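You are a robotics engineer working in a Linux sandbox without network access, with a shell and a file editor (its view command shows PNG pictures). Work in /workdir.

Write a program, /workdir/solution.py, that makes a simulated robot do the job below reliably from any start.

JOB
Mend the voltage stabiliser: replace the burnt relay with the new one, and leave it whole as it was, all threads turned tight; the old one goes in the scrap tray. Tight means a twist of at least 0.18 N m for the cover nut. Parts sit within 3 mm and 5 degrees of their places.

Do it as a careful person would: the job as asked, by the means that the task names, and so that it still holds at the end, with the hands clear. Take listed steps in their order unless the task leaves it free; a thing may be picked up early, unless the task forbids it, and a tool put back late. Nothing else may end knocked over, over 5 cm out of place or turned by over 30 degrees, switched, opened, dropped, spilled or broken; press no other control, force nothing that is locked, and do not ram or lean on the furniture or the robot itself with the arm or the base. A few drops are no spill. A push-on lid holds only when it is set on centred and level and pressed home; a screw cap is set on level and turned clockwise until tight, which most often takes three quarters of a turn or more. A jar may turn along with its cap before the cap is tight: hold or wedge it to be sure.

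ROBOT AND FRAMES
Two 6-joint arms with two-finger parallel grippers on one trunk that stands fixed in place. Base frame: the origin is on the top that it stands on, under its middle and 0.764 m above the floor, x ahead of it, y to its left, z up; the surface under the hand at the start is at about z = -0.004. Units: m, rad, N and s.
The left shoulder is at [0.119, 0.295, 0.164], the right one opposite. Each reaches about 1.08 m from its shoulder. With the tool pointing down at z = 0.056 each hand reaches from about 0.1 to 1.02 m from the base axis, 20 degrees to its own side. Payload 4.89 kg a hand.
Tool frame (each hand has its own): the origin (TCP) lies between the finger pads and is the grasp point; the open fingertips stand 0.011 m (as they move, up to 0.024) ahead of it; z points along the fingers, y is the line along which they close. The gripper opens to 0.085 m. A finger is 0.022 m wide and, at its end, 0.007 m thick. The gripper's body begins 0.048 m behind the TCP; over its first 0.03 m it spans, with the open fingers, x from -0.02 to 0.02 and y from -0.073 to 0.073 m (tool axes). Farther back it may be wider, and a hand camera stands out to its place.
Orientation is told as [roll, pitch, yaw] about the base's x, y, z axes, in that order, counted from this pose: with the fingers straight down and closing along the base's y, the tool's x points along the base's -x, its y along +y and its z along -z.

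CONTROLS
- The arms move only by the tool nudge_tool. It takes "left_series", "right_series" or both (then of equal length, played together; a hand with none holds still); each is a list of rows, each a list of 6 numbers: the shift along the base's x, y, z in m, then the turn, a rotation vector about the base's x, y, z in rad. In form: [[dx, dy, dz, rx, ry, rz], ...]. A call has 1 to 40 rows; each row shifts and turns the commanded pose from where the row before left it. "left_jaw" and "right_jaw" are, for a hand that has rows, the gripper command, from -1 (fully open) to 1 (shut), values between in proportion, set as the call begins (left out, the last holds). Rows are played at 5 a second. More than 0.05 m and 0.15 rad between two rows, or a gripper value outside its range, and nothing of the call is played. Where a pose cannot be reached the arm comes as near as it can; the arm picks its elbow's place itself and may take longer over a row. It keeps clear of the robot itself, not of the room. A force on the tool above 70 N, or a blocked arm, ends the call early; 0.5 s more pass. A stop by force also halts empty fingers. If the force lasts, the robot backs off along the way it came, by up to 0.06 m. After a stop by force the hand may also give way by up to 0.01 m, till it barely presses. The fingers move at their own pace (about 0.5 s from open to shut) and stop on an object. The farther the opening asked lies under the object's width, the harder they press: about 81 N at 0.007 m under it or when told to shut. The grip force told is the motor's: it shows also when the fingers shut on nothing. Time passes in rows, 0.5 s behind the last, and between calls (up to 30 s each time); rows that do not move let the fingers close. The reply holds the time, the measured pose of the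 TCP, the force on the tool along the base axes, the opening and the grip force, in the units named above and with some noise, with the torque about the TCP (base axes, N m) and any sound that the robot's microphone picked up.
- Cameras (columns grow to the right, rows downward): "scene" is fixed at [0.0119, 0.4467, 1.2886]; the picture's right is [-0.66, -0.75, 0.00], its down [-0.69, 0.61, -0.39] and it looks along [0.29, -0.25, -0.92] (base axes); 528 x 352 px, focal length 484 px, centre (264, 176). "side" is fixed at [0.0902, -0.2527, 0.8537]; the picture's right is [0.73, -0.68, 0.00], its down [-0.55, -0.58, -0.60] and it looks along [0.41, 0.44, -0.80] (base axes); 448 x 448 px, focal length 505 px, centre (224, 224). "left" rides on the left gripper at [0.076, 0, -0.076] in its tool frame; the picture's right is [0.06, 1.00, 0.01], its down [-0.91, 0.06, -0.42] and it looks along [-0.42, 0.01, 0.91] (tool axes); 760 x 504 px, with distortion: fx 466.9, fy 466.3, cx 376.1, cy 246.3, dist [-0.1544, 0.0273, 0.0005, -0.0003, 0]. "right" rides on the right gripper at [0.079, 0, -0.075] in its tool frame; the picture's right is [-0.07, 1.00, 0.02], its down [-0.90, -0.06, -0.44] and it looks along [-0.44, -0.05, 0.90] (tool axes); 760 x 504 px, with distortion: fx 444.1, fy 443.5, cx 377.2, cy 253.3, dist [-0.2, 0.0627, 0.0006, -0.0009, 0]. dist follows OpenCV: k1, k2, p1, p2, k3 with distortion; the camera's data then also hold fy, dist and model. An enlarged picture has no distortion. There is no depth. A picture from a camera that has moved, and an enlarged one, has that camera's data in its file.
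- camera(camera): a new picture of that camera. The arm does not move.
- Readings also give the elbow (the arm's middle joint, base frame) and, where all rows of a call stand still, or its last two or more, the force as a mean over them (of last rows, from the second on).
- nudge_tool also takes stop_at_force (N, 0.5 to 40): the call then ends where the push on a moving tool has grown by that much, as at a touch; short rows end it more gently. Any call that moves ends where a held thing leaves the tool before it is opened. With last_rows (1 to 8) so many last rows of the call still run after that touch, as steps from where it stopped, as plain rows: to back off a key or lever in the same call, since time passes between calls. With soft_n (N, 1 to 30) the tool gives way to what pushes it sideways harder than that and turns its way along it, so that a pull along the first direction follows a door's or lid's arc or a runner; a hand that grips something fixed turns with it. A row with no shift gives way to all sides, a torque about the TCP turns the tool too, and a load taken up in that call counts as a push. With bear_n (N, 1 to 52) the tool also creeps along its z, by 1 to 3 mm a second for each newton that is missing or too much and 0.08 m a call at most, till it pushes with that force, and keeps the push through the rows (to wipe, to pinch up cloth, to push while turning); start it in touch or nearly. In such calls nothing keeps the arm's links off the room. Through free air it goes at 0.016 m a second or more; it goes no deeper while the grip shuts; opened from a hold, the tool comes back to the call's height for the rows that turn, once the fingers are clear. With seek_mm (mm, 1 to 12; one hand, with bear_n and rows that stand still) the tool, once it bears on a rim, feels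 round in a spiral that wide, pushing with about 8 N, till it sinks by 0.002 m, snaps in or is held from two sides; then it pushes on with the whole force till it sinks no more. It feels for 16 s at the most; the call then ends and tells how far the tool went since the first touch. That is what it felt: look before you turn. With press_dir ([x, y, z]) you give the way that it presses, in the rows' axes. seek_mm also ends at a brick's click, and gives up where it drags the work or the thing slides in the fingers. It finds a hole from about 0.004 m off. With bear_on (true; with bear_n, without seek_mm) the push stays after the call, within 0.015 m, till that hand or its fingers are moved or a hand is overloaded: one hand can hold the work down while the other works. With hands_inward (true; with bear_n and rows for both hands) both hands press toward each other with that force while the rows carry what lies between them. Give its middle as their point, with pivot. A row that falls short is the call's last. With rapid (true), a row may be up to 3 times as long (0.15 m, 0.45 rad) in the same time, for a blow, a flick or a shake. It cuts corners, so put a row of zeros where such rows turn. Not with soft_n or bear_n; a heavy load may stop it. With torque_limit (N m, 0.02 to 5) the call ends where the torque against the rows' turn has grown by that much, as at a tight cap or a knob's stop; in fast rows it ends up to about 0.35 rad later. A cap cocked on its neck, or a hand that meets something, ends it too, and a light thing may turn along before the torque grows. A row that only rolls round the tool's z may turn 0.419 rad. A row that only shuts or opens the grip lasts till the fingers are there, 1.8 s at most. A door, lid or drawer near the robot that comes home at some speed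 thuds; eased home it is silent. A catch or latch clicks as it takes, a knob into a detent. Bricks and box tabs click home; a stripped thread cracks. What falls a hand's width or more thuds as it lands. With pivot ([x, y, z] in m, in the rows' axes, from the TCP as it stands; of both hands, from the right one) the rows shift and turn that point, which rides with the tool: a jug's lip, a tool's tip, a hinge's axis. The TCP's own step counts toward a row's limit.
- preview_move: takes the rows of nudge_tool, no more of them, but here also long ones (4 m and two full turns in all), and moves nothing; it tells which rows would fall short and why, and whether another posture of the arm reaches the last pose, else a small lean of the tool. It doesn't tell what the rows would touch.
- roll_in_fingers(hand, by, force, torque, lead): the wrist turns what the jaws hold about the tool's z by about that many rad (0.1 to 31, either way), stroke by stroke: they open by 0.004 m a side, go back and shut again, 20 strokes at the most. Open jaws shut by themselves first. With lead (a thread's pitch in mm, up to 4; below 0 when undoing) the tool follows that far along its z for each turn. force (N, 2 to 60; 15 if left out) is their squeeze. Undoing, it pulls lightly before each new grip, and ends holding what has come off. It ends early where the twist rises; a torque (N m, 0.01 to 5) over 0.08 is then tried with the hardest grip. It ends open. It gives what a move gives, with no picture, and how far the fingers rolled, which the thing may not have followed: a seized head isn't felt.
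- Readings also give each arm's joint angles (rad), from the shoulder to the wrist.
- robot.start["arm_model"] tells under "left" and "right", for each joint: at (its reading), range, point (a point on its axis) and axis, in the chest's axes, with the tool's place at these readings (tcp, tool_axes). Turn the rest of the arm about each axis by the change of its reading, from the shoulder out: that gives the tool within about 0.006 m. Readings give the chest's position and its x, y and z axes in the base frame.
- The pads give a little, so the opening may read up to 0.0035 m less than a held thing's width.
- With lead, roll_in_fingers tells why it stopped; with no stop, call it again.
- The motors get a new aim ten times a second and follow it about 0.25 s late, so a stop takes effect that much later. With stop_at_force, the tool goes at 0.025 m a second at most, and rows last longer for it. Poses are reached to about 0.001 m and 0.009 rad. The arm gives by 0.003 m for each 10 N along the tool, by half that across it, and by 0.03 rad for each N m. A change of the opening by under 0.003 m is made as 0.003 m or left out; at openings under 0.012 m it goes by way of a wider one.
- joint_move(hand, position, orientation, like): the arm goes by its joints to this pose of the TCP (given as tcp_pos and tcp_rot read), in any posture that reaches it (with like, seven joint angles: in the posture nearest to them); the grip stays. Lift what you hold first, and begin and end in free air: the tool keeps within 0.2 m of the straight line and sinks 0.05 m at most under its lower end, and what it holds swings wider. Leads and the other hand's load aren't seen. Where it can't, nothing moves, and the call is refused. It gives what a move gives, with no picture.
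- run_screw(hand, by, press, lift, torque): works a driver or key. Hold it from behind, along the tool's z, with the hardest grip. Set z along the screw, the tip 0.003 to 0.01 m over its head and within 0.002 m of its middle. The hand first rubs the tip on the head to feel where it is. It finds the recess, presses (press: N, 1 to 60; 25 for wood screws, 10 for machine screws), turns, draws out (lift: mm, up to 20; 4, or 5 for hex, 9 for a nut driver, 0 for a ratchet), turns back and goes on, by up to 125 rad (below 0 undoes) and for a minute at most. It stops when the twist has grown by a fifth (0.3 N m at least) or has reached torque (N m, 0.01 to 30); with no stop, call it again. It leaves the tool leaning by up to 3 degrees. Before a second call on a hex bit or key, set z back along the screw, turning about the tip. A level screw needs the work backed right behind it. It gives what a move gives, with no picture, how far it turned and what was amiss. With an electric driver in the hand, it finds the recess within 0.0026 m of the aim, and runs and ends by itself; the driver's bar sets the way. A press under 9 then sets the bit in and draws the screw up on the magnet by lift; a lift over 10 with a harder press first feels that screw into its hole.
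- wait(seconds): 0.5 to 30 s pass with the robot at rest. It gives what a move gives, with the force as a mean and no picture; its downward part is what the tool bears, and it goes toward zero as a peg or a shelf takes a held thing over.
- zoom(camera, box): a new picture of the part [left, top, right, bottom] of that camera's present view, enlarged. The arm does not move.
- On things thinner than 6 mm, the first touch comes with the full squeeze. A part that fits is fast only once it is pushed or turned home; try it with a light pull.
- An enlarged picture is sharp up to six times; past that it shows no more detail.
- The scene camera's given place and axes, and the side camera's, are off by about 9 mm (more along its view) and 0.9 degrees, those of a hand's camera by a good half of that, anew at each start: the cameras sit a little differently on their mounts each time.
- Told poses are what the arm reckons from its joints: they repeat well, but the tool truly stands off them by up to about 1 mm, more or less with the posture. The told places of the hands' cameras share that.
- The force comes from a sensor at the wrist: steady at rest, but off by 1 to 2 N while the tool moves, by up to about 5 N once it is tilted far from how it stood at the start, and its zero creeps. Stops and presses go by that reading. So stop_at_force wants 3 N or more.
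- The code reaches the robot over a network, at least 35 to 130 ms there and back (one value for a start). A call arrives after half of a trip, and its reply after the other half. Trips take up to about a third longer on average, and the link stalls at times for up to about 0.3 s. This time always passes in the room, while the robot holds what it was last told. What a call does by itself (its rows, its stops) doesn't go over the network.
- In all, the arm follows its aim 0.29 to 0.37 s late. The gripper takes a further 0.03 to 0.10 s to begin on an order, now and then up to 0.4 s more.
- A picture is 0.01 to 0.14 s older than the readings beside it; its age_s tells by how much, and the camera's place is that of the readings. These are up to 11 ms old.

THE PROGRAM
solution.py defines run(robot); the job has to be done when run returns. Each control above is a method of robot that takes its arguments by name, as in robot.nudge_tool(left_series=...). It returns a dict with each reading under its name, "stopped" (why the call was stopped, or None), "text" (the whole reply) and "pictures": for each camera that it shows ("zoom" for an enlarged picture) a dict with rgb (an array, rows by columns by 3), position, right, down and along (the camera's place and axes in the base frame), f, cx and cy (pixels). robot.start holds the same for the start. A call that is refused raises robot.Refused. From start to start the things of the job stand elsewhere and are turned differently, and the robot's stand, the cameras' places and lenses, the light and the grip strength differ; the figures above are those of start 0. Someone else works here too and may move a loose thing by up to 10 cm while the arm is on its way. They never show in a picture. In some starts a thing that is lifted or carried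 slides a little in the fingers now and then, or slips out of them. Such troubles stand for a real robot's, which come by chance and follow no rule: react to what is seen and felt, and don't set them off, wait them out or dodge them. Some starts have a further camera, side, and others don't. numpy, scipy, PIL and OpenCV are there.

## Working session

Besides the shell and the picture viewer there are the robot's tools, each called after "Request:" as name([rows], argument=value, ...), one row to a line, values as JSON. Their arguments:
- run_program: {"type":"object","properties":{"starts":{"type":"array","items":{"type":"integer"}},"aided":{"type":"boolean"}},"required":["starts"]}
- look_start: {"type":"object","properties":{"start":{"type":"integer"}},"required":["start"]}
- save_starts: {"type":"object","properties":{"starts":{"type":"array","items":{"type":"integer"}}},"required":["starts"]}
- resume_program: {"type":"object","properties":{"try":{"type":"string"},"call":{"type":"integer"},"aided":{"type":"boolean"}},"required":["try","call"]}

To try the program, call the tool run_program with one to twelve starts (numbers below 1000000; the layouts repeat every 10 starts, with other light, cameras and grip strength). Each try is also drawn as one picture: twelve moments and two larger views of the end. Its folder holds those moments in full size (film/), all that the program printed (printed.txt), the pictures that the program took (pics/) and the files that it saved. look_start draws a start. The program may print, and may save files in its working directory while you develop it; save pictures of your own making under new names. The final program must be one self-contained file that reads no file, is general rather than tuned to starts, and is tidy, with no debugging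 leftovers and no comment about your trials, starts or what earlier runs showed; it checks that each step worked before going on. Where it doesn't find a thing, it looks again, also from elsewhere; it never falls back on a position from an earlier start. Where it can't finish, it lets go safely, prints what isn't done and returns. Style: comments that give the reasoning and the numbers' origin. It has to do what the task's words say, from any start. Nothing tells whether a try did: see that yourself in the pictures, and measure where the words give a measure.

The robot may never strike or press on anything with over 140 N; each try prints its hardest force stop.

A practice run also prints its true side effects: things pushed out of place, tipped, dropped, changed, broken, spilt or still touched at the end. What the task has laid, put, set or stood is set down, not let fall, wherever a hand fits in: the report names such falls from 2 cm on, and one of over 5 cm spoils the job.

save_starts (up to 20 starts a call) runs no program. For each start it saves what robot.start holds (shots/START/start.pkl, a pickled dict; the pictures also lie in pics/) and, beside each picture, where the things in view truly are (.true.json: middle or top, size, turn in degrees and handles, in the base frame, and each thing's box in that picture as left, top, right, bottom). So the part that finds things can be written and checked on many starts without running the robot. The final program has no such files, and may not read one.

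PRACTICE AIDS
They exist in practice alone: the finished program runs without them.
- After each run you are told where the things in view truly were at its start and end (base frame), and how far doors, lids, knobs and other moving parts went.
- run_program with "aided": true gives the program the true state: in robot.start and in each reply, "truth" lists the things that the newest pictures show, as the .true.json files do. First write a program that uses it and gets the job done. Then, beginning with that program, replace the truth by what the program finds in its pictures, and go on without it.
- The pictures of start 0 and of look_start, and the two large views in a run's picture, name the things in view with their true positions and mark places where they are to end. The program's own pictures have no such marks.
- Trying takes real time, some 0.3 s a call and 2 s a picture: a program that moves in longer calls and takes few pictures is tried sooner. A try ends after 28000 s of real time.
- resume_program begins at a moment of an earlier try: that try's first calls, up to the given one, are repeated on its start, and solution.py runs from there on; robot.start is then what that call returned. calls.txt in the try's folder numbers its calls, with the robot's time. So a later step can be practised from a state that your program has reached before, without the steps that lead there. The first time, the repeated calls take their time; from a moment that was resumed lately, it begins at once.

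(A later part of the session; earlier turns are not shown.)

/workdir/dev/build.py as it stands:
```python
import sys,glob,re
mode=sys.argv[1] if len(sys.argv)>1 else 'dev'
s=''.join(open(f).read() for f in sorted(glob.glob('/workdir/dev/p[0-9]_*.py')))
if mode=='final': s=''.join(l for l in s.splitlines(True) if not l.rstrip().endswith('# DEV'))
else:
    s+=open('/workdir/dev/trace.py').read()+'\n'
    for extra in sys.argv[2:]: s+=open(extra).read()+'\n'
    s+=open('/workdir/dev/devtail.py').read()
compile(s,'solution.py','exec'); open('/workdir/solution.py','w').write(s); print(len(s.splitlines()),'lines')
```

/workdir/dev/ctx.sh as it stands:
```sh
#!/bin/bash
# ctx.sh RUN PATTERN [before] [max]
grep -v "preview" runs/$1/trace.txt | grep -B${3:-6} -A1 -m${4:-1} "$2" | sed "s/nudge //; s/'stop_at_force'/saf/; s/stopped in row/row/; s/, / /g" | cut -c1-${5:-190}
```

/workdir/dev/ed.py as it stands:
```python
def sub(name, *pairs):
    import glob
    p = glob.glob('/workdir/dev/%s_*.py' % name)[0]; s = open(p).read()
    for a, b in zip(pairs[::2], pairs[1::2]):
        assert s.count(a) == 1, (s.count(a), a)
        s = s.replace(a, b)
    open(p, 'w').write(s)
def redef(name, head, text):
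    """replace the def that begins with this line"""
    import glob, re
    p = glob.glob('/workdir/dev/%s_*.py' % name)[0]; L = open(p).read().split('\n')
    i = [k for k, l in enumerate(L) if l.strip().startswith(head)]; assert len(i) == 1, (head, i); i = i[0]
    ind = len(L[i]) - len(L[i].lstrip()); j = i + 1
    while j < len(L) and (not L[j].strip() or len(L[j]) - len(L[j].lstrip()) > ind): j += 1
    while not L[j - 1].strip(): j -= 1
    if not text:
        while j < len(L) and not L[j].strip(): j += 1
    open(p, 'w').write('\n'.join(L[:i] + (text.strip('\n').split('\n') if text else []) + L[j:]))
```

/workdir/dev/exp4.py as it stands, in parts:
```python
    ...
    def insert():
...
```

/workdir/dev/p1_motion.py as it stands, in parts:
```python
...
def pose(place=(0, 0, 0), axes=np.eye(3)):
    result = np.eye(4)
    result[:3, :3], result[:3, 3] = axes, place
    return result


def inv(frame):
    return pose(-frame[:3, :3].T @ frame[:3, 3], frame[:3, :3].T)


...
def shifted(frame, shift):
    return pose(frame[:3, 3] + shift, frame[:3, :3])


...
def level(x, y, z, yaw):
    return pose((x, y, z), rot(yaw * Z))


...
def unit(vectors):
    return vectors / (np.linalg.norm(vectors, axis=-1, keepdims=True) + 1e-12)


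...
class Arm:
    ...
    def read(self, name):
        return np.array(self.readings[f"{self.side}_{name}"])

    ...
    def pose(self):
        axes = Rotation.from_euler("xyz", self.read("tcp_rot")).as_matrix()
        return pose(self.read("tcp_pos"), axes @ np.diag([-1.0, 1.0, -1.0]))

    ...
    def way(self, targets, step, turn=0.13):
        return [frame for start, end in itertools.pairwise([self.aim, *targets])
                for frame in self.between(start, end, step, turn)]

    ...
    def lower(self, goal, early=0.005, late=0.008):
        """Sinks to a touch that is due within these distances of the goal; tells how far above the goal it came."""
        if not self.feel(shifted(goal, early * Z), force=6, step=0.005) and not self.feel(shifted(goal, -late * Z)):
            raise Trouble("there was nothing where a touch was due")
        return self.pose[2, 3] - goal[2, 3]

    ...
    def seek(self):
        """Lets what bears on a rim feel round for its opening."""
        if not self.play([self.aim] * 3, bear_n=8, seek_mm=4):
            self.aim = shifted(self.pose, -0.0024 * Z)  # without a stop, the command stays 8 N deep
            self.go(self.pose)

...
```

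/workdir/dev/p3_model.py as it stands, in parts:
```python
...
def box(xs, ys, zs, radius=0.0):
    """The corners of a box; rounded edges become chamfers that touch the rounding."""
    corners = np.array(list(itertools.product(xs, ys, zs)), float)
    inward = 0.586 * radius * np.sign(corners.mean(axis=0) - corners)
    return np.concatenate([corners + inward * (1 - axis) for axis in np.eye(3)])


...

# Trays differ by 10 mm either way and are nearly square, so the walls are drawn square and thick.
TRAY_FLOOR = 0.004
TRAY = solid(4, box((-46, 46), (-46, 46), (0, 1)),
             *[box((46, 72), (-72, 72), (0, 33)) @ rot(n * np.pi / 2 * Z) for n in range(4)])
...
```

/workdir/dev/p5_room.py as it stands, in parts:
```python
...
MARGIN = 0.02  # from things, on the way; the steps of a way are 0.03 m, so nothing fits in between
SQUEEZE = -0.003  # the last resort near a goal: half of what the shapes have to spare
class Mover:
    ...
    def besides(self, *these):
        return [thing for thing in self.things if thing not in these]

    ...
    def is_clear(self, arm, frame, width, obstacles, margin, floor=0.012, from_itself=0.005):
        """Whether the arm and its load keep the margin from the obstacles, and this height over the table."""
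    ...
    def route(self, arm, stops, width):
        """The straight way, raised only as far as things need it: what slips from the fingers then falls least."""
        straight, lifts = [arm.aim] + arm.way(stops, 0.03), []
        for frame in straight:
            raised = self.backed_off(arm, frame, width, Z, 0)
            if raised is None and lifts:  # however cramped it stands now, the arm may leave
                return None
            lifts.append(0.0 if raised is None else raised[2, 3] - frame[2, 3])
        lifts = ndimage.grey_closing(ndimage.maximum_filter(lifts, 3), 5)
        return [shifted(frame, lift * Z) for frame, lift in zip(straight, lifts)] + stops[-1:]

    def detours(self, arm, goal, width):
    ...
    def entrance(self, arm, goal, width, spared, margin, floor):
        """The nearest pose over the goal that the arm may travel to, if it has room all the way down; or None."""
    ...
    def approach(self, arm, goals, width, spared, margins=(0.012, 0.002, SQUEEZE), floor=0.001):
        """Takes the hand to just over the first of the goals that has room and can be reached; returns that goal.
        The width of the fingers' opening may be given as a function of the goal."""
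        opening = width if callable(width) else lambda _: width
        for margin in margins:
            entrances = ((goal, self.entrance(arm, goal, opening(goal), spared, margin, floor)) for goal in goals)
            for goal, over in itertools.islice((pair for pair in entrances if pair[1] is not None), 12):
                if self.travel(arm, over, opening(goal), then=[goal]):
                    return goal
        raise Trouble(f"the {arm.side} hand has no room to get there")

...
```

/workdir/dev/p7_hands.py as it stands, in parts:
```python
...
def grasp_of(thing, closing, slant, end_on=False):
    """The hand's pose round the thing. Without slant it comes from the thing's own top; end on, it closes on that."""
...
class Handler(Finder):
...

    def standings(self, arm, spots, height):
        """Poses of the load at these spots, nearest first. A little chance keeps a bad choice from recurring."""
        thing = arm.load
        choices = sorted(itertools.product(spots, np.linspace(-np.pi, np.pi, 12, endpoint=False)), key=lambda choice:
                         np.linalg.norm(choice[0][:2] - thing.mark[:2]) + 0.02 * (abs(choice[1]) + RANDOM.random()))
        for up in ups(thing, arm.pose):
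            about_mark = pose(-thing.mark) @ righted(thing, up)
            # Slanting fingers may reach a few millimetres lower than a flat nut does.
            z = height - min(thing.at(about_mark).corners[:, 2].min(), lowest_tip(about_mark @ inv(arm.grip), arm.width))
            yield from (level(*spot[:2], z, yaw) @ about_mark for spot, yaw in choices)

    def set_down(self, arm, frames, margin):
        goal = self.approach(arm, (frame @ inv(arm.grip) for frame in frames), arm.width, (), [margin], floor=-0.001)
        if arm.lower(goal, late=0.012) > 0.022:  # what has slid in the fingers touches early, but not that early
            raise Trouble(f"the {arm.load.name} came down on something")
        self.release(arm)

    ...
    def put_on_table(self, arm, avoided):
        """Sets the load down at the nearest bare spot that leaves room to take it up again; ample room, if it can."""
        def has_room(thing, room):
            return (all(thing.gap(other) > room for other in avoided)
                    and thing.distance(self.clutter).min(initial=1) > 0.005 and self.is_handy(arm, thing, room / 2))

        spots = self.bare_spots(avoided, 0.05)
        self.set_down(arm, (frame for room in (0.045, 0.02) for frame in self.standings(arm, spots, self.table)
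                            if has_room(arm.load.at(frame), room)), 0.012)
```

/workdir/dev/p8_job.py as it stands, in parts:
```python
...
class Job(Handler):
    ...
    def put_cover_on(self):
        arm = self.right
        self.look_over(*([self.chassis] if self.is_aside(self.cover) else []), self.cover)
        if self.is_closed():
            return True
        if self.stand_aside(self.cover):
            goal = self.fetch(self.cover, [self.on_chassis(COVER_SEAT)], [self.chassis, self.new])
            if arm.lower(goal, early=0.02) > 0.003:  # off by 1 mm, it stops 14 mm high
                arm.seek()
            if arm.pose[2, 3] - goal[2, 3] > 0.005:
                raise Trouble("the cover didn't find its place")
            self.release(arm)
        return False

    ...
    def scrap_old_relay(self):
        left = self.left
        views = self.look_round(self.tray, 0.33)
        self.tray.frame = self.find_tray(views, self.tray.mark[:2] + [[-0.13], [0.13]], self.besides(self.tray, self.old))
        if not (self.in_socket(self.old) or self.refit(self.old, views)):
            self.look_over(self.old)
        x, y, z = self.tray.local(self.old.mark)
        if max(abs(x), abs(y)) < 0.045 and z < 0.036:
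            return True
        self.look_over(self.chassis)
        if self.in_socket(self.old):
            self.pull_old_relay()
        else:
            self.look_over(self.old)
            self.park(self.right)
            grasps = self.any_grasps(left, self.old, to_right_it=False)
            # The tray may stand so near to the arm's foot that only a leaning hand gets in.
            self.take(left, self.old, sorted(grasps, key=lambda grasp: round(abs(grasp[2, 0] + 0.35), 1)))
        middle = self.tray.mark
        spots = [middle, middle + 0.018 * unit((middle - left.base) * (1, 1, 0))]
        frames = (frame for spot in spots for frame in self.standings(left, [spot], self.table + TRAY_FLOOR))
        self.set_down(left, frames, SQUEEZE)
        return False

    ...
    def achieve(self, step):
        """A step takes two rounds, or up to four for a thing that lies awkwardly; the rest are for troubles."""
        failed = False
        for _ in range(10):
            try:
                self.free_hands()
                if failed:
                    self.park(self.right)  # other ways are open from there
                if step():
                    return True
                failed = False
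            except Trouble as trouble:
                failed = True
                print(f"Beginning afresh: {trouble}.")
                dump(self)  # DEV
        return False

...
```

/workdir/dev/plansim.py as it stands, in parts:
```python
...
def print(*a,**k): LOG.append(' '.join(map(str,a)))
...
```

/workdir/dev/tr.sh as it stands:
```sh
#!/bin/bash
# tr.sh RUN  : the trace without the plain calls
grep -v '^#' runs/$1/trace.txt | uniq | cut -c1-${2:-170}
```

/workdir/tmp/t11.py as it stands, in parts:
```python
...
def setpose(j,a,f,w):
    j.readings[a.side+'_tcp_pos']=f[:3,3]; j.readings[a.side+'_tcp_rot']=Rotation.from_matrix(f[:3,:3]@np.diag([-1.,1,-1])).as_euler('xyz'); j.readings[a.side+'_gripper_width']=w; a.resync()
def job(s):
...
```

```bash
cd /workdir; cat > tmp/e9.py <<'E'
import sys; sys.path.insert(0,'dev')
from ed import *
sub('p5','''        return [shifted(frame, lift * Z) for frame, lift in zip(straight, lifts)] + stops[-1:]
''','''        way = [shifted(frame, lift * Z) for frame, lift in zip(straight, lifts)] + stops[-1:]
        # Higher isn't always clearer, as under the other arm; so the smoothed way is checked once more.
        obstacles = self.obstacles(arm)
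        clear = (self.is_clear(arm, frame, width, obstacles, MARGIN / 2) for frame in arm.way(way, 0.03))
        return way if any(clear) and all(clear) else None  # all that follow the first clear pose
''','''        for margin in margins:
            entrances = ((goal, self.entrance(arm, goal, opening(goal), spared, margin, floor)) for goal in goals)
''','''        for margin, choice in zip(margins, itertools.tee(goals, len(margins))):
            entrances = ((goal, self.entrance(arm, goal, opening(goal), spared, margin, floor)) for goal in choice)
''')
sub('p7','def set_down(self, arm, frames, margin):','def set_down(self, arm, frames, margins):','arm.width, (), [margin], floor','arm.width, (), margins, floor','room)), 0.012)','room)), [0.012])')
sub('p8','self.set_down(left, frames, SQUEEZE)','self.set_down(left, frames, (0.012, 0.009, 0.006, SQUEEZE))',
'''            if arm.lower(goal, early=0.02) > 0.003:  # off by 1 mm, it stops 14 mm high
                arm.seek()
            if arm.pose[2, 3] - goal[2, 3] > 0.005:
''','''            if arm.lower(goal, early=0.02) > 0.003:
                arm.seek()
            if arm.pose[2, 3] - goal[2, 3] > 0.011:  # off by 1 mm, it stops 14 mm high; less comes from a slide
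''')
E
python tmp/e9.py; cat > tmp/u9.py <<'E'
__name__='x'; exec(open('tmp/t11.py').read())
for s in (13,14,15):
    j=job(s); j.things=j.besides(j.cover,j.nut,j.new); left=j.left; g=grasp_of(j.old,0,0.37); setpose(j,left,g,0.032); left.load,left.grip=j.old,inv(g)@j.old.frame
    m=j.tray.mark; out=unit((m-left.base)*(1,1,0))
    for d in (0,0.018,0.026):
        res=[]
        for yaw in np.radians(np.arange(0,360,10)):
            f=level(*(m+d*out)[:2],j.table+TRAY_FLOOR,yaw)@inv(left.grip)
            ok=[mm for mm in (0.02,0.016,0.012,0.009,0.006,0.003,-0.003) if j.entrance(left,f,0.032,(),mm,-0.001) is not None]
            if ok: res.append((round(np.degrees(yaw)),round(ok[0]*1000)))
        print(s,d,res)
E
python tmp/u9.py; dev/tr.sh 023_start26 140 | grep -B1 -A3 Beginning | head -50
```

```text
13 0 [(150, -3), (160, -3), (170, -3), (180, -3), (190, -3)]
13 0.018 [(130, -3), (140, -3), (150, -3), (160, -3), (170, -3), (180, -3), (190, -3)]
13 0.026 [(120, -3), (130, -3), (140, -3), (150, -3), (160, -3), (170, -3), (180, -3)]
14 0 [(170, -3), (180, -3), (190, -3)]
14 0.018 [(140, -3), (150, -3), (160, -3), (170, -3), (180, -3), (190, -3)]
14 0.026 [(140, -3), (150, -3), (160, -3), (170, -3), (180, -3), (190, -3)]
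15 0 [(150, -3), (160, -3), (170, -3), (180, -3), (190, -3)]
15 0.018 [(130, -3), (140, -3), (150, -3), (160, -3), (170, -3), (180, -3), (190, -3)]
15 0.026 [(120, -3), (130, -3), (140, -3), (150, -3), (160, -3), (170, -3), (180, -3)]
   glance new relay 0.74 49 @[ 223 -186    7] tilt 90 ERR [ 0.7 -1.1  0.1] yaw 0.5 truetilt 90
Beginning afresh: the new relay slipped out of the fingers.
      at stand_new_relay_up:1342 > stand_aside:1293 > put_aside:1286 > put_on_table:1198 > set_down:1173 > approach:911 > travel:887 > go:20
   refit new relay 0.10 -56 @[ 234 -187   46] tilt 0 ERR [ 13.8 -14.   39.1] yaw 1.4 truetilt 90
   searched new relay 0.63 147 @[ 220 -173    7] tilt 91 ERR [-0.  -0.1 -0.2] yaw 0.4 truetilt 90
--
   glance new relay 0.70 48 @[ 220 -174    7] tilt 90 ERR [ 0.1 -0.6  0.1] yaw 0.5 truetilt 90
Beginning afresh: the new relay slipped out of the fingers.
      at stand_new_relay_up:1342 > stand_aside:1293 > put_aside:1286 > put_on_table:1198 > set_down:1174 > lower:219 > feel:215 > <genexpr>:
   refit new relay 0.32 7 @[ 235 -190    8] tilt 90 ERR [ 14.7 -26.2   0.8] yaw 0.2 truetilt 90
   searched new relay 0.62 140 @[ 220 -164    7] tilt 90 ERR [-0.   0.3  0.1] yaw 0.1 truetilt 90
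--
   glance new relay 0.73 50 @[ 220 -164    7] tilt 90 ERR [ 0.2 -0.3  0.1] yaw 0.3 truetilt 90
Beginning afresh: the new relay slipped out of the fingers.
      at stand_new_relay_up:1342 > stand_aside:1293 > put_aside:1286 > put_on_table:1198 > set_down:1173 > approach:911 > travel:887 > go:20
   refit new relay 0.12 -48 @[ 236 -184   37] tilt 0 ERR [ 18.3 -23.5  29.8] yaw -2.1 truetilt 90
   searched new relay 0.64 149 @[ 219 -161    7] tilt 90 ERR [ 0.6 -0.1  0.1] yaw 0.1 truetilt 90
--
   glance new relay 0.72 46 @[ 261 -181   15] tilt 0 ERR [ 0.8 -0.4  0.3] yaw -0.2 truetilt 0
Beginning afresh: the new relay slipped out of the fingers.
      at plug_new_relay_in:1545 > fetch:1306 > approach:911 > travel:887 > go:206 > play:194
   refit chassis 0.83 573 @[314   0  38] tilt 0 ERR [ 0.4 -0.  -0.7] yaw 0.4 truetilt 0
   refit new relay 0.07 -66 @[ 300 -107   83] tilt 22 ERR [59.  17.8 73.4] yaw 89.7 truetilt 90
--
   glance new relay 0.75 45 @[ 216 -135   10] tilt 90 ERR [ 0.1  0.9 -0. ] yaw -89.6 truetilt 90
Beginning afresh: the new relay slipped out of the fingers.
      at plug_new_relay_in:1543 > stand_aside:1292 > take:1138 > withdraw:923 > go:206 > play:194
   refit chassis 0.83 577 @[314   0  38] tilt 0 ERR [ 0.2 -0.1 -0.6] yaw 0.4 truetilt 0
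   refit new relay 0.14 -48 @[ 226 -137   34] tilt 0 ERR [ -6.1 -12.4  23.7] yaw 88.5 truetilt 90
```

```bash
cd /workdir; dev/ctx.sh 023_start26 "slipped" 5 5 270 | grep -v "^      at" | sed 's/T \[[^]]*\] //'; dev/ctx.sh 023_start25 "slipped" 2 3 300 | sed 's/T \[[^]]*\] //'
```

```text
   glance new relay 0.74 49 @[ 223 -186    7] tilt 90 ERR [ 0.7 -1.1  0.1] yaw 0.5 truetilt 90
#83 t142 r [0.2157 -0.1707 0.0183] [-0.004 -0.787 -1.125] F [0.8 0.1 0.7] w 0.0503 0.0 {saf: 6}  
#84 t143 r [0.2156 -0.1704 0.0188] [-0.002 -0.787 -1.127] F [0.5 0.2 0.7] w 0.0319 92.8 {'right_jaw': 1.0}  
#85 t145 r [0.2154 -0.1708 0.0487] [-0.002 -0.787 -1.125] F [0.8 0.2 -0.4] w 0.0319 92.8   
#87 t148 r [0.2359 -0.1995 0.0582] [-0.01 0.405 -1.148] F [-0.2 0.0 0.0] w 0.0 73.0  row 13 (right hand): the held thing left the tool; the commanded pose is now the measured one 
Beginning afresh: the new relay slipped out of the fingers.
--
#116 t212 r [0.2126 -0.1622 0.0222] [-0.003 -0.613 -1.054] F [1.0 0.6 0.6] w 0.05 0.3 {saf: 6}  
#117 t214 r [0.2124 -0.1623 0.0222] [-0.002 -0.613 -1.054] F [1.2 0.4 0.9] w 0.0319 91.5 {'right_jaw': 1.0}  
#118 t216 r [0.2124 -0.162 0.0519] [0.0 -0.611 -1.054] F [1.1 0.4 -0.1] w 0.0319 91.3   
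#120 t221 r [0.2476 -0.2131 0.0581] [-0.002 0.962 -1.063] F [-0.7 0.3 0.1] w 0.0319 91.9   
#121 t222 r [0.2477 -0.2132 0.0362] [-0.005 0.967 -1.061] F [-0.7 0.3 0.0] w 0.0 73.0 {saf: 6} row 5 (right hand): the held thing left the tool; the commanded pose is now the measured one 
Beginning afresh: the new relay slipped out of the fingers.
--
   glance new relay 0.73 50 @[ 220 -164    7] tilt 90 ERR [ 0.2 -0.3  0.1] yaw 0.3 truetilt 90
#150 t285 r [0.2136 -0.1529 0.0193] [0.0 -0.611 -1.061] F [0.9 0.5 0.5] w 0.05 0.1 {saf: 6}  
#151 t287 r [0.2134 -0.1525 0.02] [0.0 -0.611 -1.063] F [0.8 -0.3 4.6] w 0.0319 91.6 {'right_jaw': 1.0}  
#152 t288 r [0.2134 -0.1527 0.049] [0.0 -0.611 -1.061] F [0.6 0.7 0.4] w 0.0319 91.9   
#154 t292 r [0.2409 -0.2005 0.0563] [-0.072 0.728 -1.166] F [-0.4 0.7 0.1] w 0.0 74.4  row 16 (right hand): the held thing left the tool; the commanded pose is now the measured one 
Beginning afresh: the new relay slipped out of the fingers.
--
   glance new relay 0.72 46 @[ 261 -181   15] tilt 0 ERR [ 0.8 -0.4  0.3] yaw -0.2 truetilt 0
#401 t791 r [0.2608 -0.1805 0.0348] [0.0 0.003 -1.077] F [0.3 0.4 0.5] w 0.0503 0.0 {saf: 6}  
#402 t792 r [0.2607 -0.1806 0.0351] [0.0 0.003 -1.077] F [0.2 0.5 0.7] w 0.0319 91.9 {'right_jaw': 1.0}  
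#403 t794 r [0.2603 -0.1809 0.0643] [0.0 0.003 -1.077] F [-0.3 0.5 0.0] w 0.0319 91.2   
#405 t798 r [0.2975 -0.0978 0.1017] [0.002 -0.002 0.873] F [0.2 0.2 0.6] w 0.0 67.6  row 17 (right hand): the held thing left the tool; the commanded pose is now the measured one 
Beginning afresh: the new relay slipped out of the fingers.
--
#475 t926 r [0.2243 -0.1471 0.0796] [0.0 0.785 -0.962] F [-0.8 1.4 1.0] w 0.0441 0.1   
   glance new relay 0.75 45 @[ 216 -135   10] tilt 90 ERR [ 0.1  0.9 -0. ] yaw -89.6 truetilt 90
#477 t930 r [0.225 -0.1469 0.0199] [0.002 0.785 -0.96] F [-0.9 1.5 1.0] w 0.0441 0.0 {saf: 6}  
#478 t931 r [0.2251 -0.1469 0.02] [0.002 0.785 -0.96] F [-1.1 1.8 1.2] w 0.0264 92.1 {'right_jaw': 1.0}  
#479 t933 r [0.2241 -0.1471 0.0494] [0.0 0.786 -0.961] F [-1.0 1.3 0.6] w 0.0 56.4  row 5 (right hand): the held thing left the tool; the commanded pose is now the measured one 
Beginning afresh: the new relay slipped out of the fingers.
#129 t247 r [0.3439 0.1723 0.139] [0.0 0.002 -2.522] F [-0.4 0.2 0.4] w 0.0244 43.0   
#131 t250 r [0.1997 0.0603 0.0493] [0.002 -0.005 -2.524] F [0.1 0.3 0.6] w 0.0 31.3  heard: thud | row 12 (right hand): the held thing left the tool; the commanded pose is now the measured one 
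Beginning afresh: the nut slipped out of the fingers.
      at free_hands:1281 > put_aside:1286 > put_on_table:1198 > set_down:1173 > approach:911 > travel:887 > go:206 > play:194
--
#195 t357 r [0.3025 0.1565 0.097] [-0.002 -0.002 1.887] F [-1.4 0.4 2.7] w 0.0131 42.9 {'right_jaw': 1.0}  
#196 t359 r [0.3028 0.1569 0.1566] [-0.002 -0.004 1.887] F [0.3 0.3 0.1] w 0.0 34.4  row 7 (right hand): the held thing left the tool; the commanded pose is now the measured one 
Beginning afresh: the cover slipped out of the fingers.
      at take_cover_off:1471 > stand_aside:1292 > take:1138 > withdraw:923 > go:206 > play:194
--
#328 t597 r [0.2598 -0.0992 0.0609] [0.002 0.0 -0.85] F [-0.6 -0.1 -0.7] w 0.032 43.0   
#330 t599 r [0.2657 -0.0722 0.0653] [-0.002 -0.004 -0.501] F [-0.4 0.1 -0.4] w 0.0 34.7  row 6 (right hand): the held thing left the tool; the commanded pose is now the measured one 
Beginning afresh: the new relay slipped out of the fingers.
      at plug_new_relay_in:1545 > fetch:1306 > approach:911 > travel:887 > go:206 > play:194
```

```bash
cd /workdir; grep -h -B1 "slid in" runs/023*/trace.txt | grep grip | cut -c1-150; grep -h "   grip " runs/023*/trace.txt | awk '{print}' | sed 's/was @.*ERR//' | sort | awk '{k=$2; if(c[k]++<4) print}'; grep -h twists runs/023*/trace.txt | tr -d '\n' | sed 's/ *twists/ |/g'; echo; dev/tr.sh 023_start25 130 | grep -A9 "nut slipped"; cat > tmp/e10.py <<'E'
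import sys; sys.path.insert(0,'dev')
from ed import *
sub('p3','''so the walls are drawn square and thick.
''','''so the walls are drawn square and thick.
# The floor is drawn below the table, so that it is no obstacle to what is set on it.
''','box((-46, 46), (-46, 46), (0, 1))','box((-46, 46), (-46, 46), (-11, -10))')
sub('p8','for _ in range(10):','for _ in range(15):')
E
python tmp/e10.py; python tmp/u9.py
```

```text
   grip nut 0.61 14 moved 2.3 was @[442 119 119] tilt 0 ERR [-0.4  0.4 -2.5] yaw 74.1 truetilt 0
   grip nut 0.09 -10 moved -0.3 was @[429 155 139] tilt 0 ERR [ 0.4 -0.7 -6.1] yaw 14.9 truetilt 1
   grip cover 0.40 9 moved 1.0  [-0.6  0.2  4.2] yaw -0.1 truetilt 0
   grip cover 0.41 9 moved 0.9  [-0.2 -0.1  6.3] yaw -0.1 truetilt 0
   grip cover 0.54 19 moved 0.1  [0.3 0.  0.5] yaw -0.3 truetilt 0
   grip cover 0.61 26 moved -0.2  [-0.2 -0.3 -0.2] yaw 0.1 truetilt 0
   grip new relay 0.55 20 moved -0.2  [ 0.3 -0.5  0.4] yaw 0.2 truetilt 0
   grip new relay 0.62 22 moved -0.9  [0.2 0.  1.3] yaw -0.0 truetilt 0
   grip new relay 0.62 23 moved 0.0  [-1.1  0.  -0.4] yaw -0.4 truetilt 1
   grip new relay 0.63 24 moved 0.3  [-0.9  0.3  0.1] yaw -0.0 truetilt 0
   grip nut 0.09 -10 moved -0.3  [ 0.4 -0.7 -6.1] yaw 14.9 truetilt 1
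   grip nut 0.32 1 moved 0.7  [ 0.3 -0.6  0.7] yaw 15.9 truetilt 0
   grip nut 0.50 10 moved 0.4  [-0.5 -0.6 -0.2] yaw 36.0 truetilt 0
   grip nut 0.50 9 moved 0.1  [ 0.3 -0.1 -0.4] yaw 21.7 truetilt 0
 | 0.0 [0.34 0.41] gap 0.2 | 0.0 [0.05 0.11] gap 0.1 | 0.0 [0.26 0.36 0.33] gap 0.0 | 0.01 [0.34 0.43] gap 0.3 | 0.01 [0.01 0.09] gap 0.0 | 0.02 [0.27 0.32 0.44] gap 0.0 | 0.0 [0.01 0.04] gap 0.1 | 0.01 [0.25 0.35 0.34] gap 0.0 | 0.02 [0.3  0.42 0.46] gap 0.0 | 0.04 [0.17 0.26 0.29 0.35 0.49] gap 0.1 | -0.02 [0.03 0.03] gap 1.0 | -0.02 [0.1  0.12] gap 0.2 | -0.01 [0.23 0.32 0.51] gap 0.2 | 0.0 [0.22 0.31 0.3  0.41 0.35] gap 0.0 | 0.0 [0.01 0.  ] gap 0.0 | -0.02 [0.04 0.03] gap 0.0 | -0.01 [0.27 0.35 0.48] gap 0.0
Beginning afresh: the nut slipped out of the fingers.
      at free_hands:1281 > put_aside:1286 > put_on_table:1198 > set_down:1173 > approach:911 > travel:887 > go:206 > play:194
   refit nut 0.02 -66 @[200  60  28] tilt 11 ERR [53.5 42.2 28.6] yaw 31.8 truetilt 0
   searched nut 0.67 87 @[146  18  -1] tilt 3 ERR [-0.4 -0.3  0.1] yaw 41.9 truetilt 0
   refit nut 0.72 89 @[145  18  -1] tilt 0 ERR [-0.8 -0.2 -0.3] yaw 37.6 truetilt 0
   glance nut 0.57 20 @[145  18  -1] tilt 0 ERR [-0.7 -0.  -0.3] yaw 33.3 truetilt 0
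   refit nut 0.60 69 @[200   0  -1] tilt 0 ERR [-1.   0.  -0.3] yaw 34.4 truetilt 0
== done: take the nut off 330.7
   refit cover 0.77 213 @[308 159  44] tilt 0 ERR [-1.1 -0.4 -1.7] yaw 0.1 truetilt 0
   glance cover 0.79 61 @[308 159  44] tilt 0 ERR [-0.9 -0.4 -1.7] yaw 0.0 truetilt 0
13 0 [(150, 12), (160, 12), (170, 9), (180, 12), (190, 6)]
13 0.018 [(130, -3), (140, -3), (150, -3), (160, -3), (170, 3), (180, 3), (190, 3)]
13 0.026 [(120, -3), (130, -3), (140, -3), (150, -3), (160, -3), (170, -3), (180, -3)]
14 0 [(170, 9), (180, 6), (190, -3)]
14 0.018 [(140, 3), (150, 3), (160, 6), (170, 9), (180, 9), (190, 6)]
14 0.026 [(140, -3), (150, -3), (160, -3), (170, 3), (180, 3), (190, -3)]
15 0 [(150, 9), (160, 9), (170, 9), (180, 12), (190, 9)]
15 0.018 [(130, -3), (140, -3), (150, -3), (160, -3), (170, -3), (180, -3), (190, 3)]
15 0.026 [(120, -3), (130, -3), (140, -3), (150, -3), (160, -3), (170, -3), (180, -3)]
```

```bash
cd /workdir; cat > tmp/e11.py <<'E'
import sys; sys.path.insert(0,'dev')
from ed import *
sub('p7','def standings(self, arm, spots, height):','def standings(self, arm, spots, height, turns=12):','np.linspace(-np.pi, np.pi, 12, endpoint=False)','np.linspace(-np.pi, np.pi, turns, endpoint=False)')
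sub('p8','''        middle = self.tray.mark
        spots = [middle, middle + 0.018 * unit((middle - left.base) * (1, 1, 0))]
        frames = (frame for spot in spots for frame in self.standings(left, [spot], self.table + TRAY_FLOOR))
        self.set_down(left, frames, (0.012, 0.009, 0.006, SQUEEZE))
''','''        spots = self.tray.mark + np.outer((0, 0.009, 0.018), unit((self.tray.mark - left.base) * (1, 1, 0)))
        self.set_down(left, self.standings(left, spots, self.table + TRAY_FLOOR, 36), (0.012, 0.009, 0.006, SQUEEZE))
''')
E
python tmp/e11.py; export OMP_NUM_THREADS=1 OPENBLAS_NUM_THREADS=1; python dev/plansim.py "list(range(10))+[13,14,15,23,24,25,33,34,35]" 0; python dev/build.py; (python dev/plansim.py "range(60,260)" 0 > tmp/ps_0.txt 2>&1 &)
```

```text
3 take_nut_off cpu 14 rows 527 the left arm has no way out.    at free_hands > park
5 take_nut_off cpu 12 rows 390 the left arm has no way out.    at free_hands > park
15 take_nut_off cpu 14 rows 389 the left arm has no way out.    at free_hands > park
23 take_nut_off cpu 13 rows 560 the left arm has no way out.    at free_hands > park
35 take_nut_off cpu 14 rows 401 the left arm has no way out.    at free_hands > park
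failed 5 of 19 cpu [14.   16.72 17.1 ] rows [2142.  2276.4 2304. ] pics [54. 57. 57.]
1673 lines
```

Request:
run_program(starts=[23,30,31,32,33,34,35,36,37,39], aided=true)

```text
start 23: the program ran to its end; ended at 337 s after 168 calls; force stops 0; side effects: none; picture: runs/024_start23/film.png
truly, at the start (base frame, m): stabiliser chassis middle [0.35, 0.203, 0.041], turned -79.0 degrees; stabiliser cover middle [0.35, 0.203, 0.051], turned -79.0 degrees; new relay middle [0.297, -0.048, 0.01], turned -88.0 degrees; cover nut middle [0.389, 0.21, 0.083], turned -79.0 degrees; scrap top [0.208, 0.375, 0.001], turned -76.0 degrees; white lamp wire middle [0.64, 0.889, 0.207]
truly, at the end (base frame, m): stabiliser chassis middle [0.35, 0.202, 0.041], turned -80.0 degrees; stabiliser cover middle [0.351, 0.202, 0.051], turned -80.0 degrees; new relay middle [0.261, -0.082, 0.018], turned -58.0 degrees; cover nut middle [0.386, 0.223, 0.087], turned -154.0 degrees; scrap top [0.208, 0.375, 0.001], turned -76.0 degrees; stabiliser leaflet middle [0.651, 0.175, 0.129], turned -87.0 degrees; scrap tray middle [0.208, 0.375, 0.012], turned -76.0 degrees
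Beginning afresh: the left arm has no way out. | Beginning afresh: the left arm has no way out. | Beginning afresh: the left arm has no way out. | Beginning afresh: the left arm has no way out. | Beginning afresh: the left arm has no way out. | Not done: take the nut off; take the cover off; put the burnt relay in the scrap tray; plug the new relay in;

start 30: the program ran to its end; ended at 963 s after 488 calls; force stops 0; side effects: none; picture: runs/024_start30/film.png
truly, at the start (base frame, m): stabiliser chassis middle [0.413, 0.147, 0.042], turned -110.0 degrees; stabiliser cover middle [0.412, 0.147, 0.052], turned -110.0 degrees; new relay middle [0.314, -0.081, 0.009], turned -75.0 degrees; cover nut middle [0.451, 0.133, 0.084], turned -110.0 degrees; scrap top [0.364, 0.345, 0.0], turned -91.0 degrees; stabiliser leaflet middle [0.688, 0.032, 0.128], turned -90.0 degrees; scrap tray middle [0.364, 0.345, 0.01], turned -91.0 degrees
truly, at the end (base frame, m): stabiliser chassis middle [0.404, 0.149, 0.042], turned -114.0 degrees; stabiliser cover middle [0.405, 0.149, 0.052], turned -114.0 degrees; new relay middle [0.373, 0.116, 0.041], turned -113.0 degrees; cover nut middle [0.441, 0.133, 0.084], turned -70.0 degrees; burnt relay middle [0.364, 0.347, 0.021], turned -90.0 degrees; scrap top [0.364, 0.345, 0.0], turned -91.0 degrees; white lamp wire middle [0.777, 0.795, 0.206]; scrap tray middle [0.364, 0.345, 0.01], turned -91.0 degrees
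The stabiliser is mended.

start 31: the program ran to its end; ended at 849 s after 457 calls; force stops 0; side effects: none; picture: runs/024_start31/film.png
truly, at the start (base frame, m): stabiliser chassis middle [0.401, 0.114, 0.036], turned -83.0 degrees; stabiliser cover middle [0.401, 0.114, 0.046], turned -83.0 degrees; new relay middle [0.321, -0.072, 0.004], turned -105.0 degrees; cover nut middle [0.441, 0.118, 0.079], turned -109.0 degrees; scrap top [0.28, 0.369, -0.005], turned -70.0 degrees; stabiliser leaflet middle [0.661, 0.241, 0.123], turned -84.0 degrees; scrap tray middle [0.28, 0.369, 0.005], turned -70.0 degrees; white lamp wire middle [0.73, 0.823, 0.201]
truly, at the end (base frame, m): stabiliser chassis middle [0.4, 0.114, 0.036], turned -84.0 degrees; stabiliser cover middle [0.401, 0.113, 0.046], turned -84.0 degrees; new relay middle [0.39, 0.069, 0.034], turned 96.0 degrees; cover nut middle [0.44, 0.118, 0.078], turned -43.0 degrees; burnt relay middle [0.279, 0.371, 0.016], turned -114.0 degrees; scrap top [0.281, 0.369, -0.005], turned -70.0 degrees; white lamp wire middle [0.73, 0.823, 0.201]
Beginning afresh: the new relay is no longer where it was. | The stabiliser is mended.

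start 32: the program ran to its end; ended at 841 s after 441 calls; force stops 0; side effects: none; picture: runs/024_start32/film.png
truly, at the start (base frame, m): stabiliser chassis middle [0.423, 0.108, 0.043], turned -108.0 degrees; stabiliser cover middle [0.423, 0.108, 0.053], turned -108.0 degrees; new relay middle [0.309, -0.086, 0.01], turned -104.0 degrees; cover nut middle [0.463, 0.095, 0.086], turned -108.0 degrees; scrap top [0.373, 0.336, 0.0], turned -85.0 degrees; stabiliser leaflet middle [0.685, -0.006, 0.129], turned -106.0 degrees; scrap tray middle [0.373, 0.336, 0.01], turned -85.0 degrees
truly, at the end (base frame, m): stabiliser chassis middle [0.424, 0.108, 0.043], turned -109.0 degrees; stabiliser cover middle [0.425, 0.106, 0.053], turned -109.0 degrees; new relay middle [0.396, 0.07, 0.041], turned 71.0 degrees; cover nut middle [0.463, 0.094, 0.086], turned -16.0 degrees; burnt relay middle [0.373, 0.334, 0.022], turned -128.0 degrees; scrap top [0.373, 0.336, 0.0], turned -85.0 degrees; scrap tray middle [0.373, 0.336, 0.01], turned -85.0 degrees
The stabiliser is mended.

start 33: the program ran to its end; ended at 348 s after 173 calls; force stops 0; side effects: none; picture: runs/024_start33/film.png
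truly, at the start (base frame, m): stabiliser chassis middle [0.35, 0.203, 0.041], turned -79.0 degrees; stabiliser cover middle [0.35, 0.203, 0.051], turned -79.0 degrees; new relay middle [0.297, -0.047, 0.01], turned -88.0 degrees; cover nut middle [0.389, 0.21, 0.083], turned -79.0 degrees; scrap top [0.208, 0.375, 0.001], turned -76.0 degrees; scrap tray middle [0.208, 0.375, 0.012], turned -76.0 degrees; stabiliser leaflet middle [0.651, 0.175, 0.129], turned -87.0 degrees
truly, at the end (base frame, m): stabiliser chassis middle [0.351, 0.203, 0.041], turned -79.0 degrees; stabiliser cover middle [0.352, 0.203, 0.051], turned -79.0 degrees; new relay middle [0.28, -0.06, 0.018], turned -57.0 degrees; cover nut middle [0.39, 0.211, 0.089], turned -135.0 degrees; scrap top [0.208, 0.375, 0.001], turned -76.0 degrees; stabiliser leaflet middle [0.651, 0.175, 0.129], turned -87.0 degrees; scrap tray middle [0.208, 0.375, 0.012], turned -76.0 degrees
Beginning afresh: the left arm has no way out. | Beginning afresh: the left arm has no way out. | Beginning afresh: the left arm has no way out. | Beginning afresh: the left arm has no way out. | Beginning afresh: the left arm has no way out. | Not done: take the nut off; take the cover off; put the burnt relay in the scrap tray; plug the new relay in;

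start 34: the program ran to its end; ended at 837 s after 415 calls; force stops 0; side effects: none; picture: runs/024_start34/film.png
truly, at the start (base frame, m): stabiliser chassis middle [0.322, 0.217, 0.045], turned -115.0 degrees; stabiliser cover middle [0.322, 0.217, 0.055], turned -115.0 degrees; new relay middle [0.281, -0.044, 0.011], turned -95.0 degrees; cover nut middle [0.36, 0.199, 0.088], turned -115.0 degrees; scrap top [0.202, 0.388, 0.001], turned -91.0 degrees; scrap tray middle [0.202, 0.388, 0.013], turned -91.0 degrees; stabiliser leaflet middle [0.642, 0.111, 0.13], turned -64.0 degrees
truly, at the end (base frame, m): stabiliser chassis middle [0.322, 0.216, 0.045], turned -115.0 degrees; stabiliser cover middle [0.322, 0.216, 0.055], turned -115.0 degrees; new relay middle [0.289, 0.182, 0.043], turned -115.0 degrees; cover nut middle [0.36, 0.199, 0.088], turned 174.0 degrees; burnt relay middle [0.207, 0.391, 0.024], turned 175.0 degrees; scrap top [0.202, 0.388, 0.001], turned -91.0 degrees; white lamp wire middle [0.659, 0.898, 0.207]
The stabiliser is mended.

start 35: the program ran to its end; ended at 271 s after 134 calls; force stops 0; side effects: none; picture: runs/024_start35/film.png
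truly, at the start (base frame, m): stabiliser chassis middle [0.307, 0.16, 0.036], turned -71.0 degrees; stabiliser cover middle [0.307, 0.16, 0.046], turned -71.0 degrees; new relay middle [0.278, -0.096, 0.004], turned -49.0 degrees; cover nut middle [0.345, 0.172, 0.078], turned -154.0 degrees; scrap top [0.213, 0.376, -0.005], turned -70.0 degrees; stabiliser leaflet middle [0.521, 0.196, 0.123], turned -68.0 degrees; scrap tray middle [0.213, 0.376, 0.005], turned -70.0 degrees; white lamp wire middle [0.572, 0.853, 0.201]
truly, at the end (base frame, m): stabiliser chassis middle [0.307, 0.16, 0.036], turned -71.0 degrees; stabiliser cover middle [0.309, 0.159, 0.046], turned -71.0 degrees; new relay middle [0.26, -0.1, 0.012], turned -49.0 degrees; cover nut middle [0.332, 0.167, 0.082], turned -53.0 degrees; scrap top [0.213, 0.376, -0.005], turned -70.0 degrees; stabiliser leaflet middle [0.521, 0.196, 0.123], turned -68.0 degrees; scrap tray middle [0.213, 0.376, 0.005], turned -70.0 degrees
Beginning afresh: the left arm has no way out. | Beginning afresh: the left arm has no way out. | Beginning afresh: the left arm has no way out. | Beginning afresh: the left arm has no way out. | Beginning afresh: the left arm has no way out. | Not done: take the nut off; take the cover off; put the burnt relay in the scrap tray; plug the new relay in;

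start 36: the program ran to its end; ended at 1062 s after 575 calls; force stops 0; side effects: none; picture: runs/024_start36/film.png
truly, at the start (base frame, m): stabiliser chassis middle [0.313, 0.0, 0.039], turned -64.0 degrees; stabiliser cover middle [0.313, 0.0, 0.049], turned -64.0 degrees; new relay middle [0.187, -0.133, 0.007], turned -95.0 degrees; cover nut middle [0.348, 0.018, 0.08], turned -64.0 degrees; scrap top [0.326, 0.288, -0.002], turned -101.0 degrees; stabiliser leaflet middle [0.531, -0.105, 0.127], turned -106.0 degrees; scrap tray middle [0.326, 0.288, 0.009], turned -101.0 degrees
truly, at the end (base frame, m): stabiliser chassis middle [0.319, -0.001, 0.039], turned -63.0 degrees; stabiliser cover middle [0.32, -0.002, 0.049], turned -63.0 degrees; new relay middle [0.325, -0.045, 0.037], turned 117.0 degrees; cover nut middle [0.354, 0.017, 0.08], turned -23.0 degrees; burnt relay middle [0.328, 0.289, 0.019], turned -93.0 degrees; scrap top [0.327, 0.288, -0.002], turned -101.0 degrees; stabiliser leaflet middle [0.531, -0.105, 0.127], turned -106.0 degrees; white lamp wire middle [0.843, 0.596, 0.205]; taped tail of the lead middle [0.636, 0.735, -0.003]
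Beginning afresh: the new relay slipped out of the fingers. | The stabiliser is mended.

start 37: the program ran to its end; ended at 1282 s after 640 calls; force stops 0; side effects: none; picture: runs/024_start37/film.png
truly, at the start (base frame, m): stabiliser chassis middle [0.428, 0.08, 0.044], turned -94.0 degrees; stabiliser cover middle [0.428, 0.08, 0.054], turned -94.0 degrees; new relay middle [0.321, -0.063, 0.013], turned -92.0 degrees; cover nut middle [0.467, 0.077, 0.087], turned 11.0 degrees; scrap top [0.373, 0.353, 0.004], turned -70.0 degrees; stabiliser leaflet middle [0.637, -0.025, 0.133], turned -84.0 degrees; scrap tray middle [0.373, 0.353, 0.015], turned -70.0 degrees
truly, at the end (base frame, m): stabiliser chassis middle [0.427, 0.076, 0.044], turned -98.0 degrees; stabiliser cover middle [0.428, 0.075, 0.054], turned -98.0 degrees; new relay middle [0.407, 0.037, 0.044], turned -97.0 degrees; cover nut middle [0.466, 0.071, 0.085], turned 20.0 degrees; burnt relay middle [0.373, 0.354, 0.025], turned -85.0 degrees; scrap top [0.374, 0.353, 0.004], turned -70.0 degrees; stabiliser leaflet middle [0.637, -0.025, 0.133], turned -84.0 degrees; scrap tray middle [0.374, 0.353, 0.015], turned -70.0 degrees
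The stabiliser is mended.

start 39: the program ran to its end; ended at 972 s after 459 calls; force stops 0; side effects: none; picture: runs/024_start39/film.png
truly, at the start (base frame, m): stabiliser chassis middle [0.39, 0.149, 0.039], turned -80.0 degrees; stabiliser cover middle [0.39, 0.149, 0.049], turned -80.0 degrees; new relay middle [0.335, -0.039, 0.005], turned -107.0 degrees; cover nut middle [0.431, 0.156, 0.083], turned 88.0 degrees; scrap top [0.271, 0.387, -0.005], turned -89.0 degrees; scrap tray middle [0.271, 0.387, 0.006], turned -89.0 degrees; stabiliser leaflet middle [0.677, 0.198, 0.124], turned -88.0 degrees
truly, at the end (base frame, m): stabiliser chassis middle [0.392, 0.147, 0.039], turned -82.0 degrees; stabiliser cover middle [0.393, 0.146, 0.049], turned -82.0 degrees; new relay middle [0.384, 0.1, 0.037], turned 97.0 degrees; cover nut middle [0.433, 0.153, 0.082], turned 76.0 degrees; burnt relay middle [0.279, 0.384, 0.018], turned 180.0 degrees; scrap top [0.271, 0.387, -0.005], turned -89.0 degrees; white lamp wire middle [0.775, 0.81, 0.202]; scrap tray middle [0.271, 0.387, 0.006], turned -89.0 degrees
The stabiliser is mended.
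```

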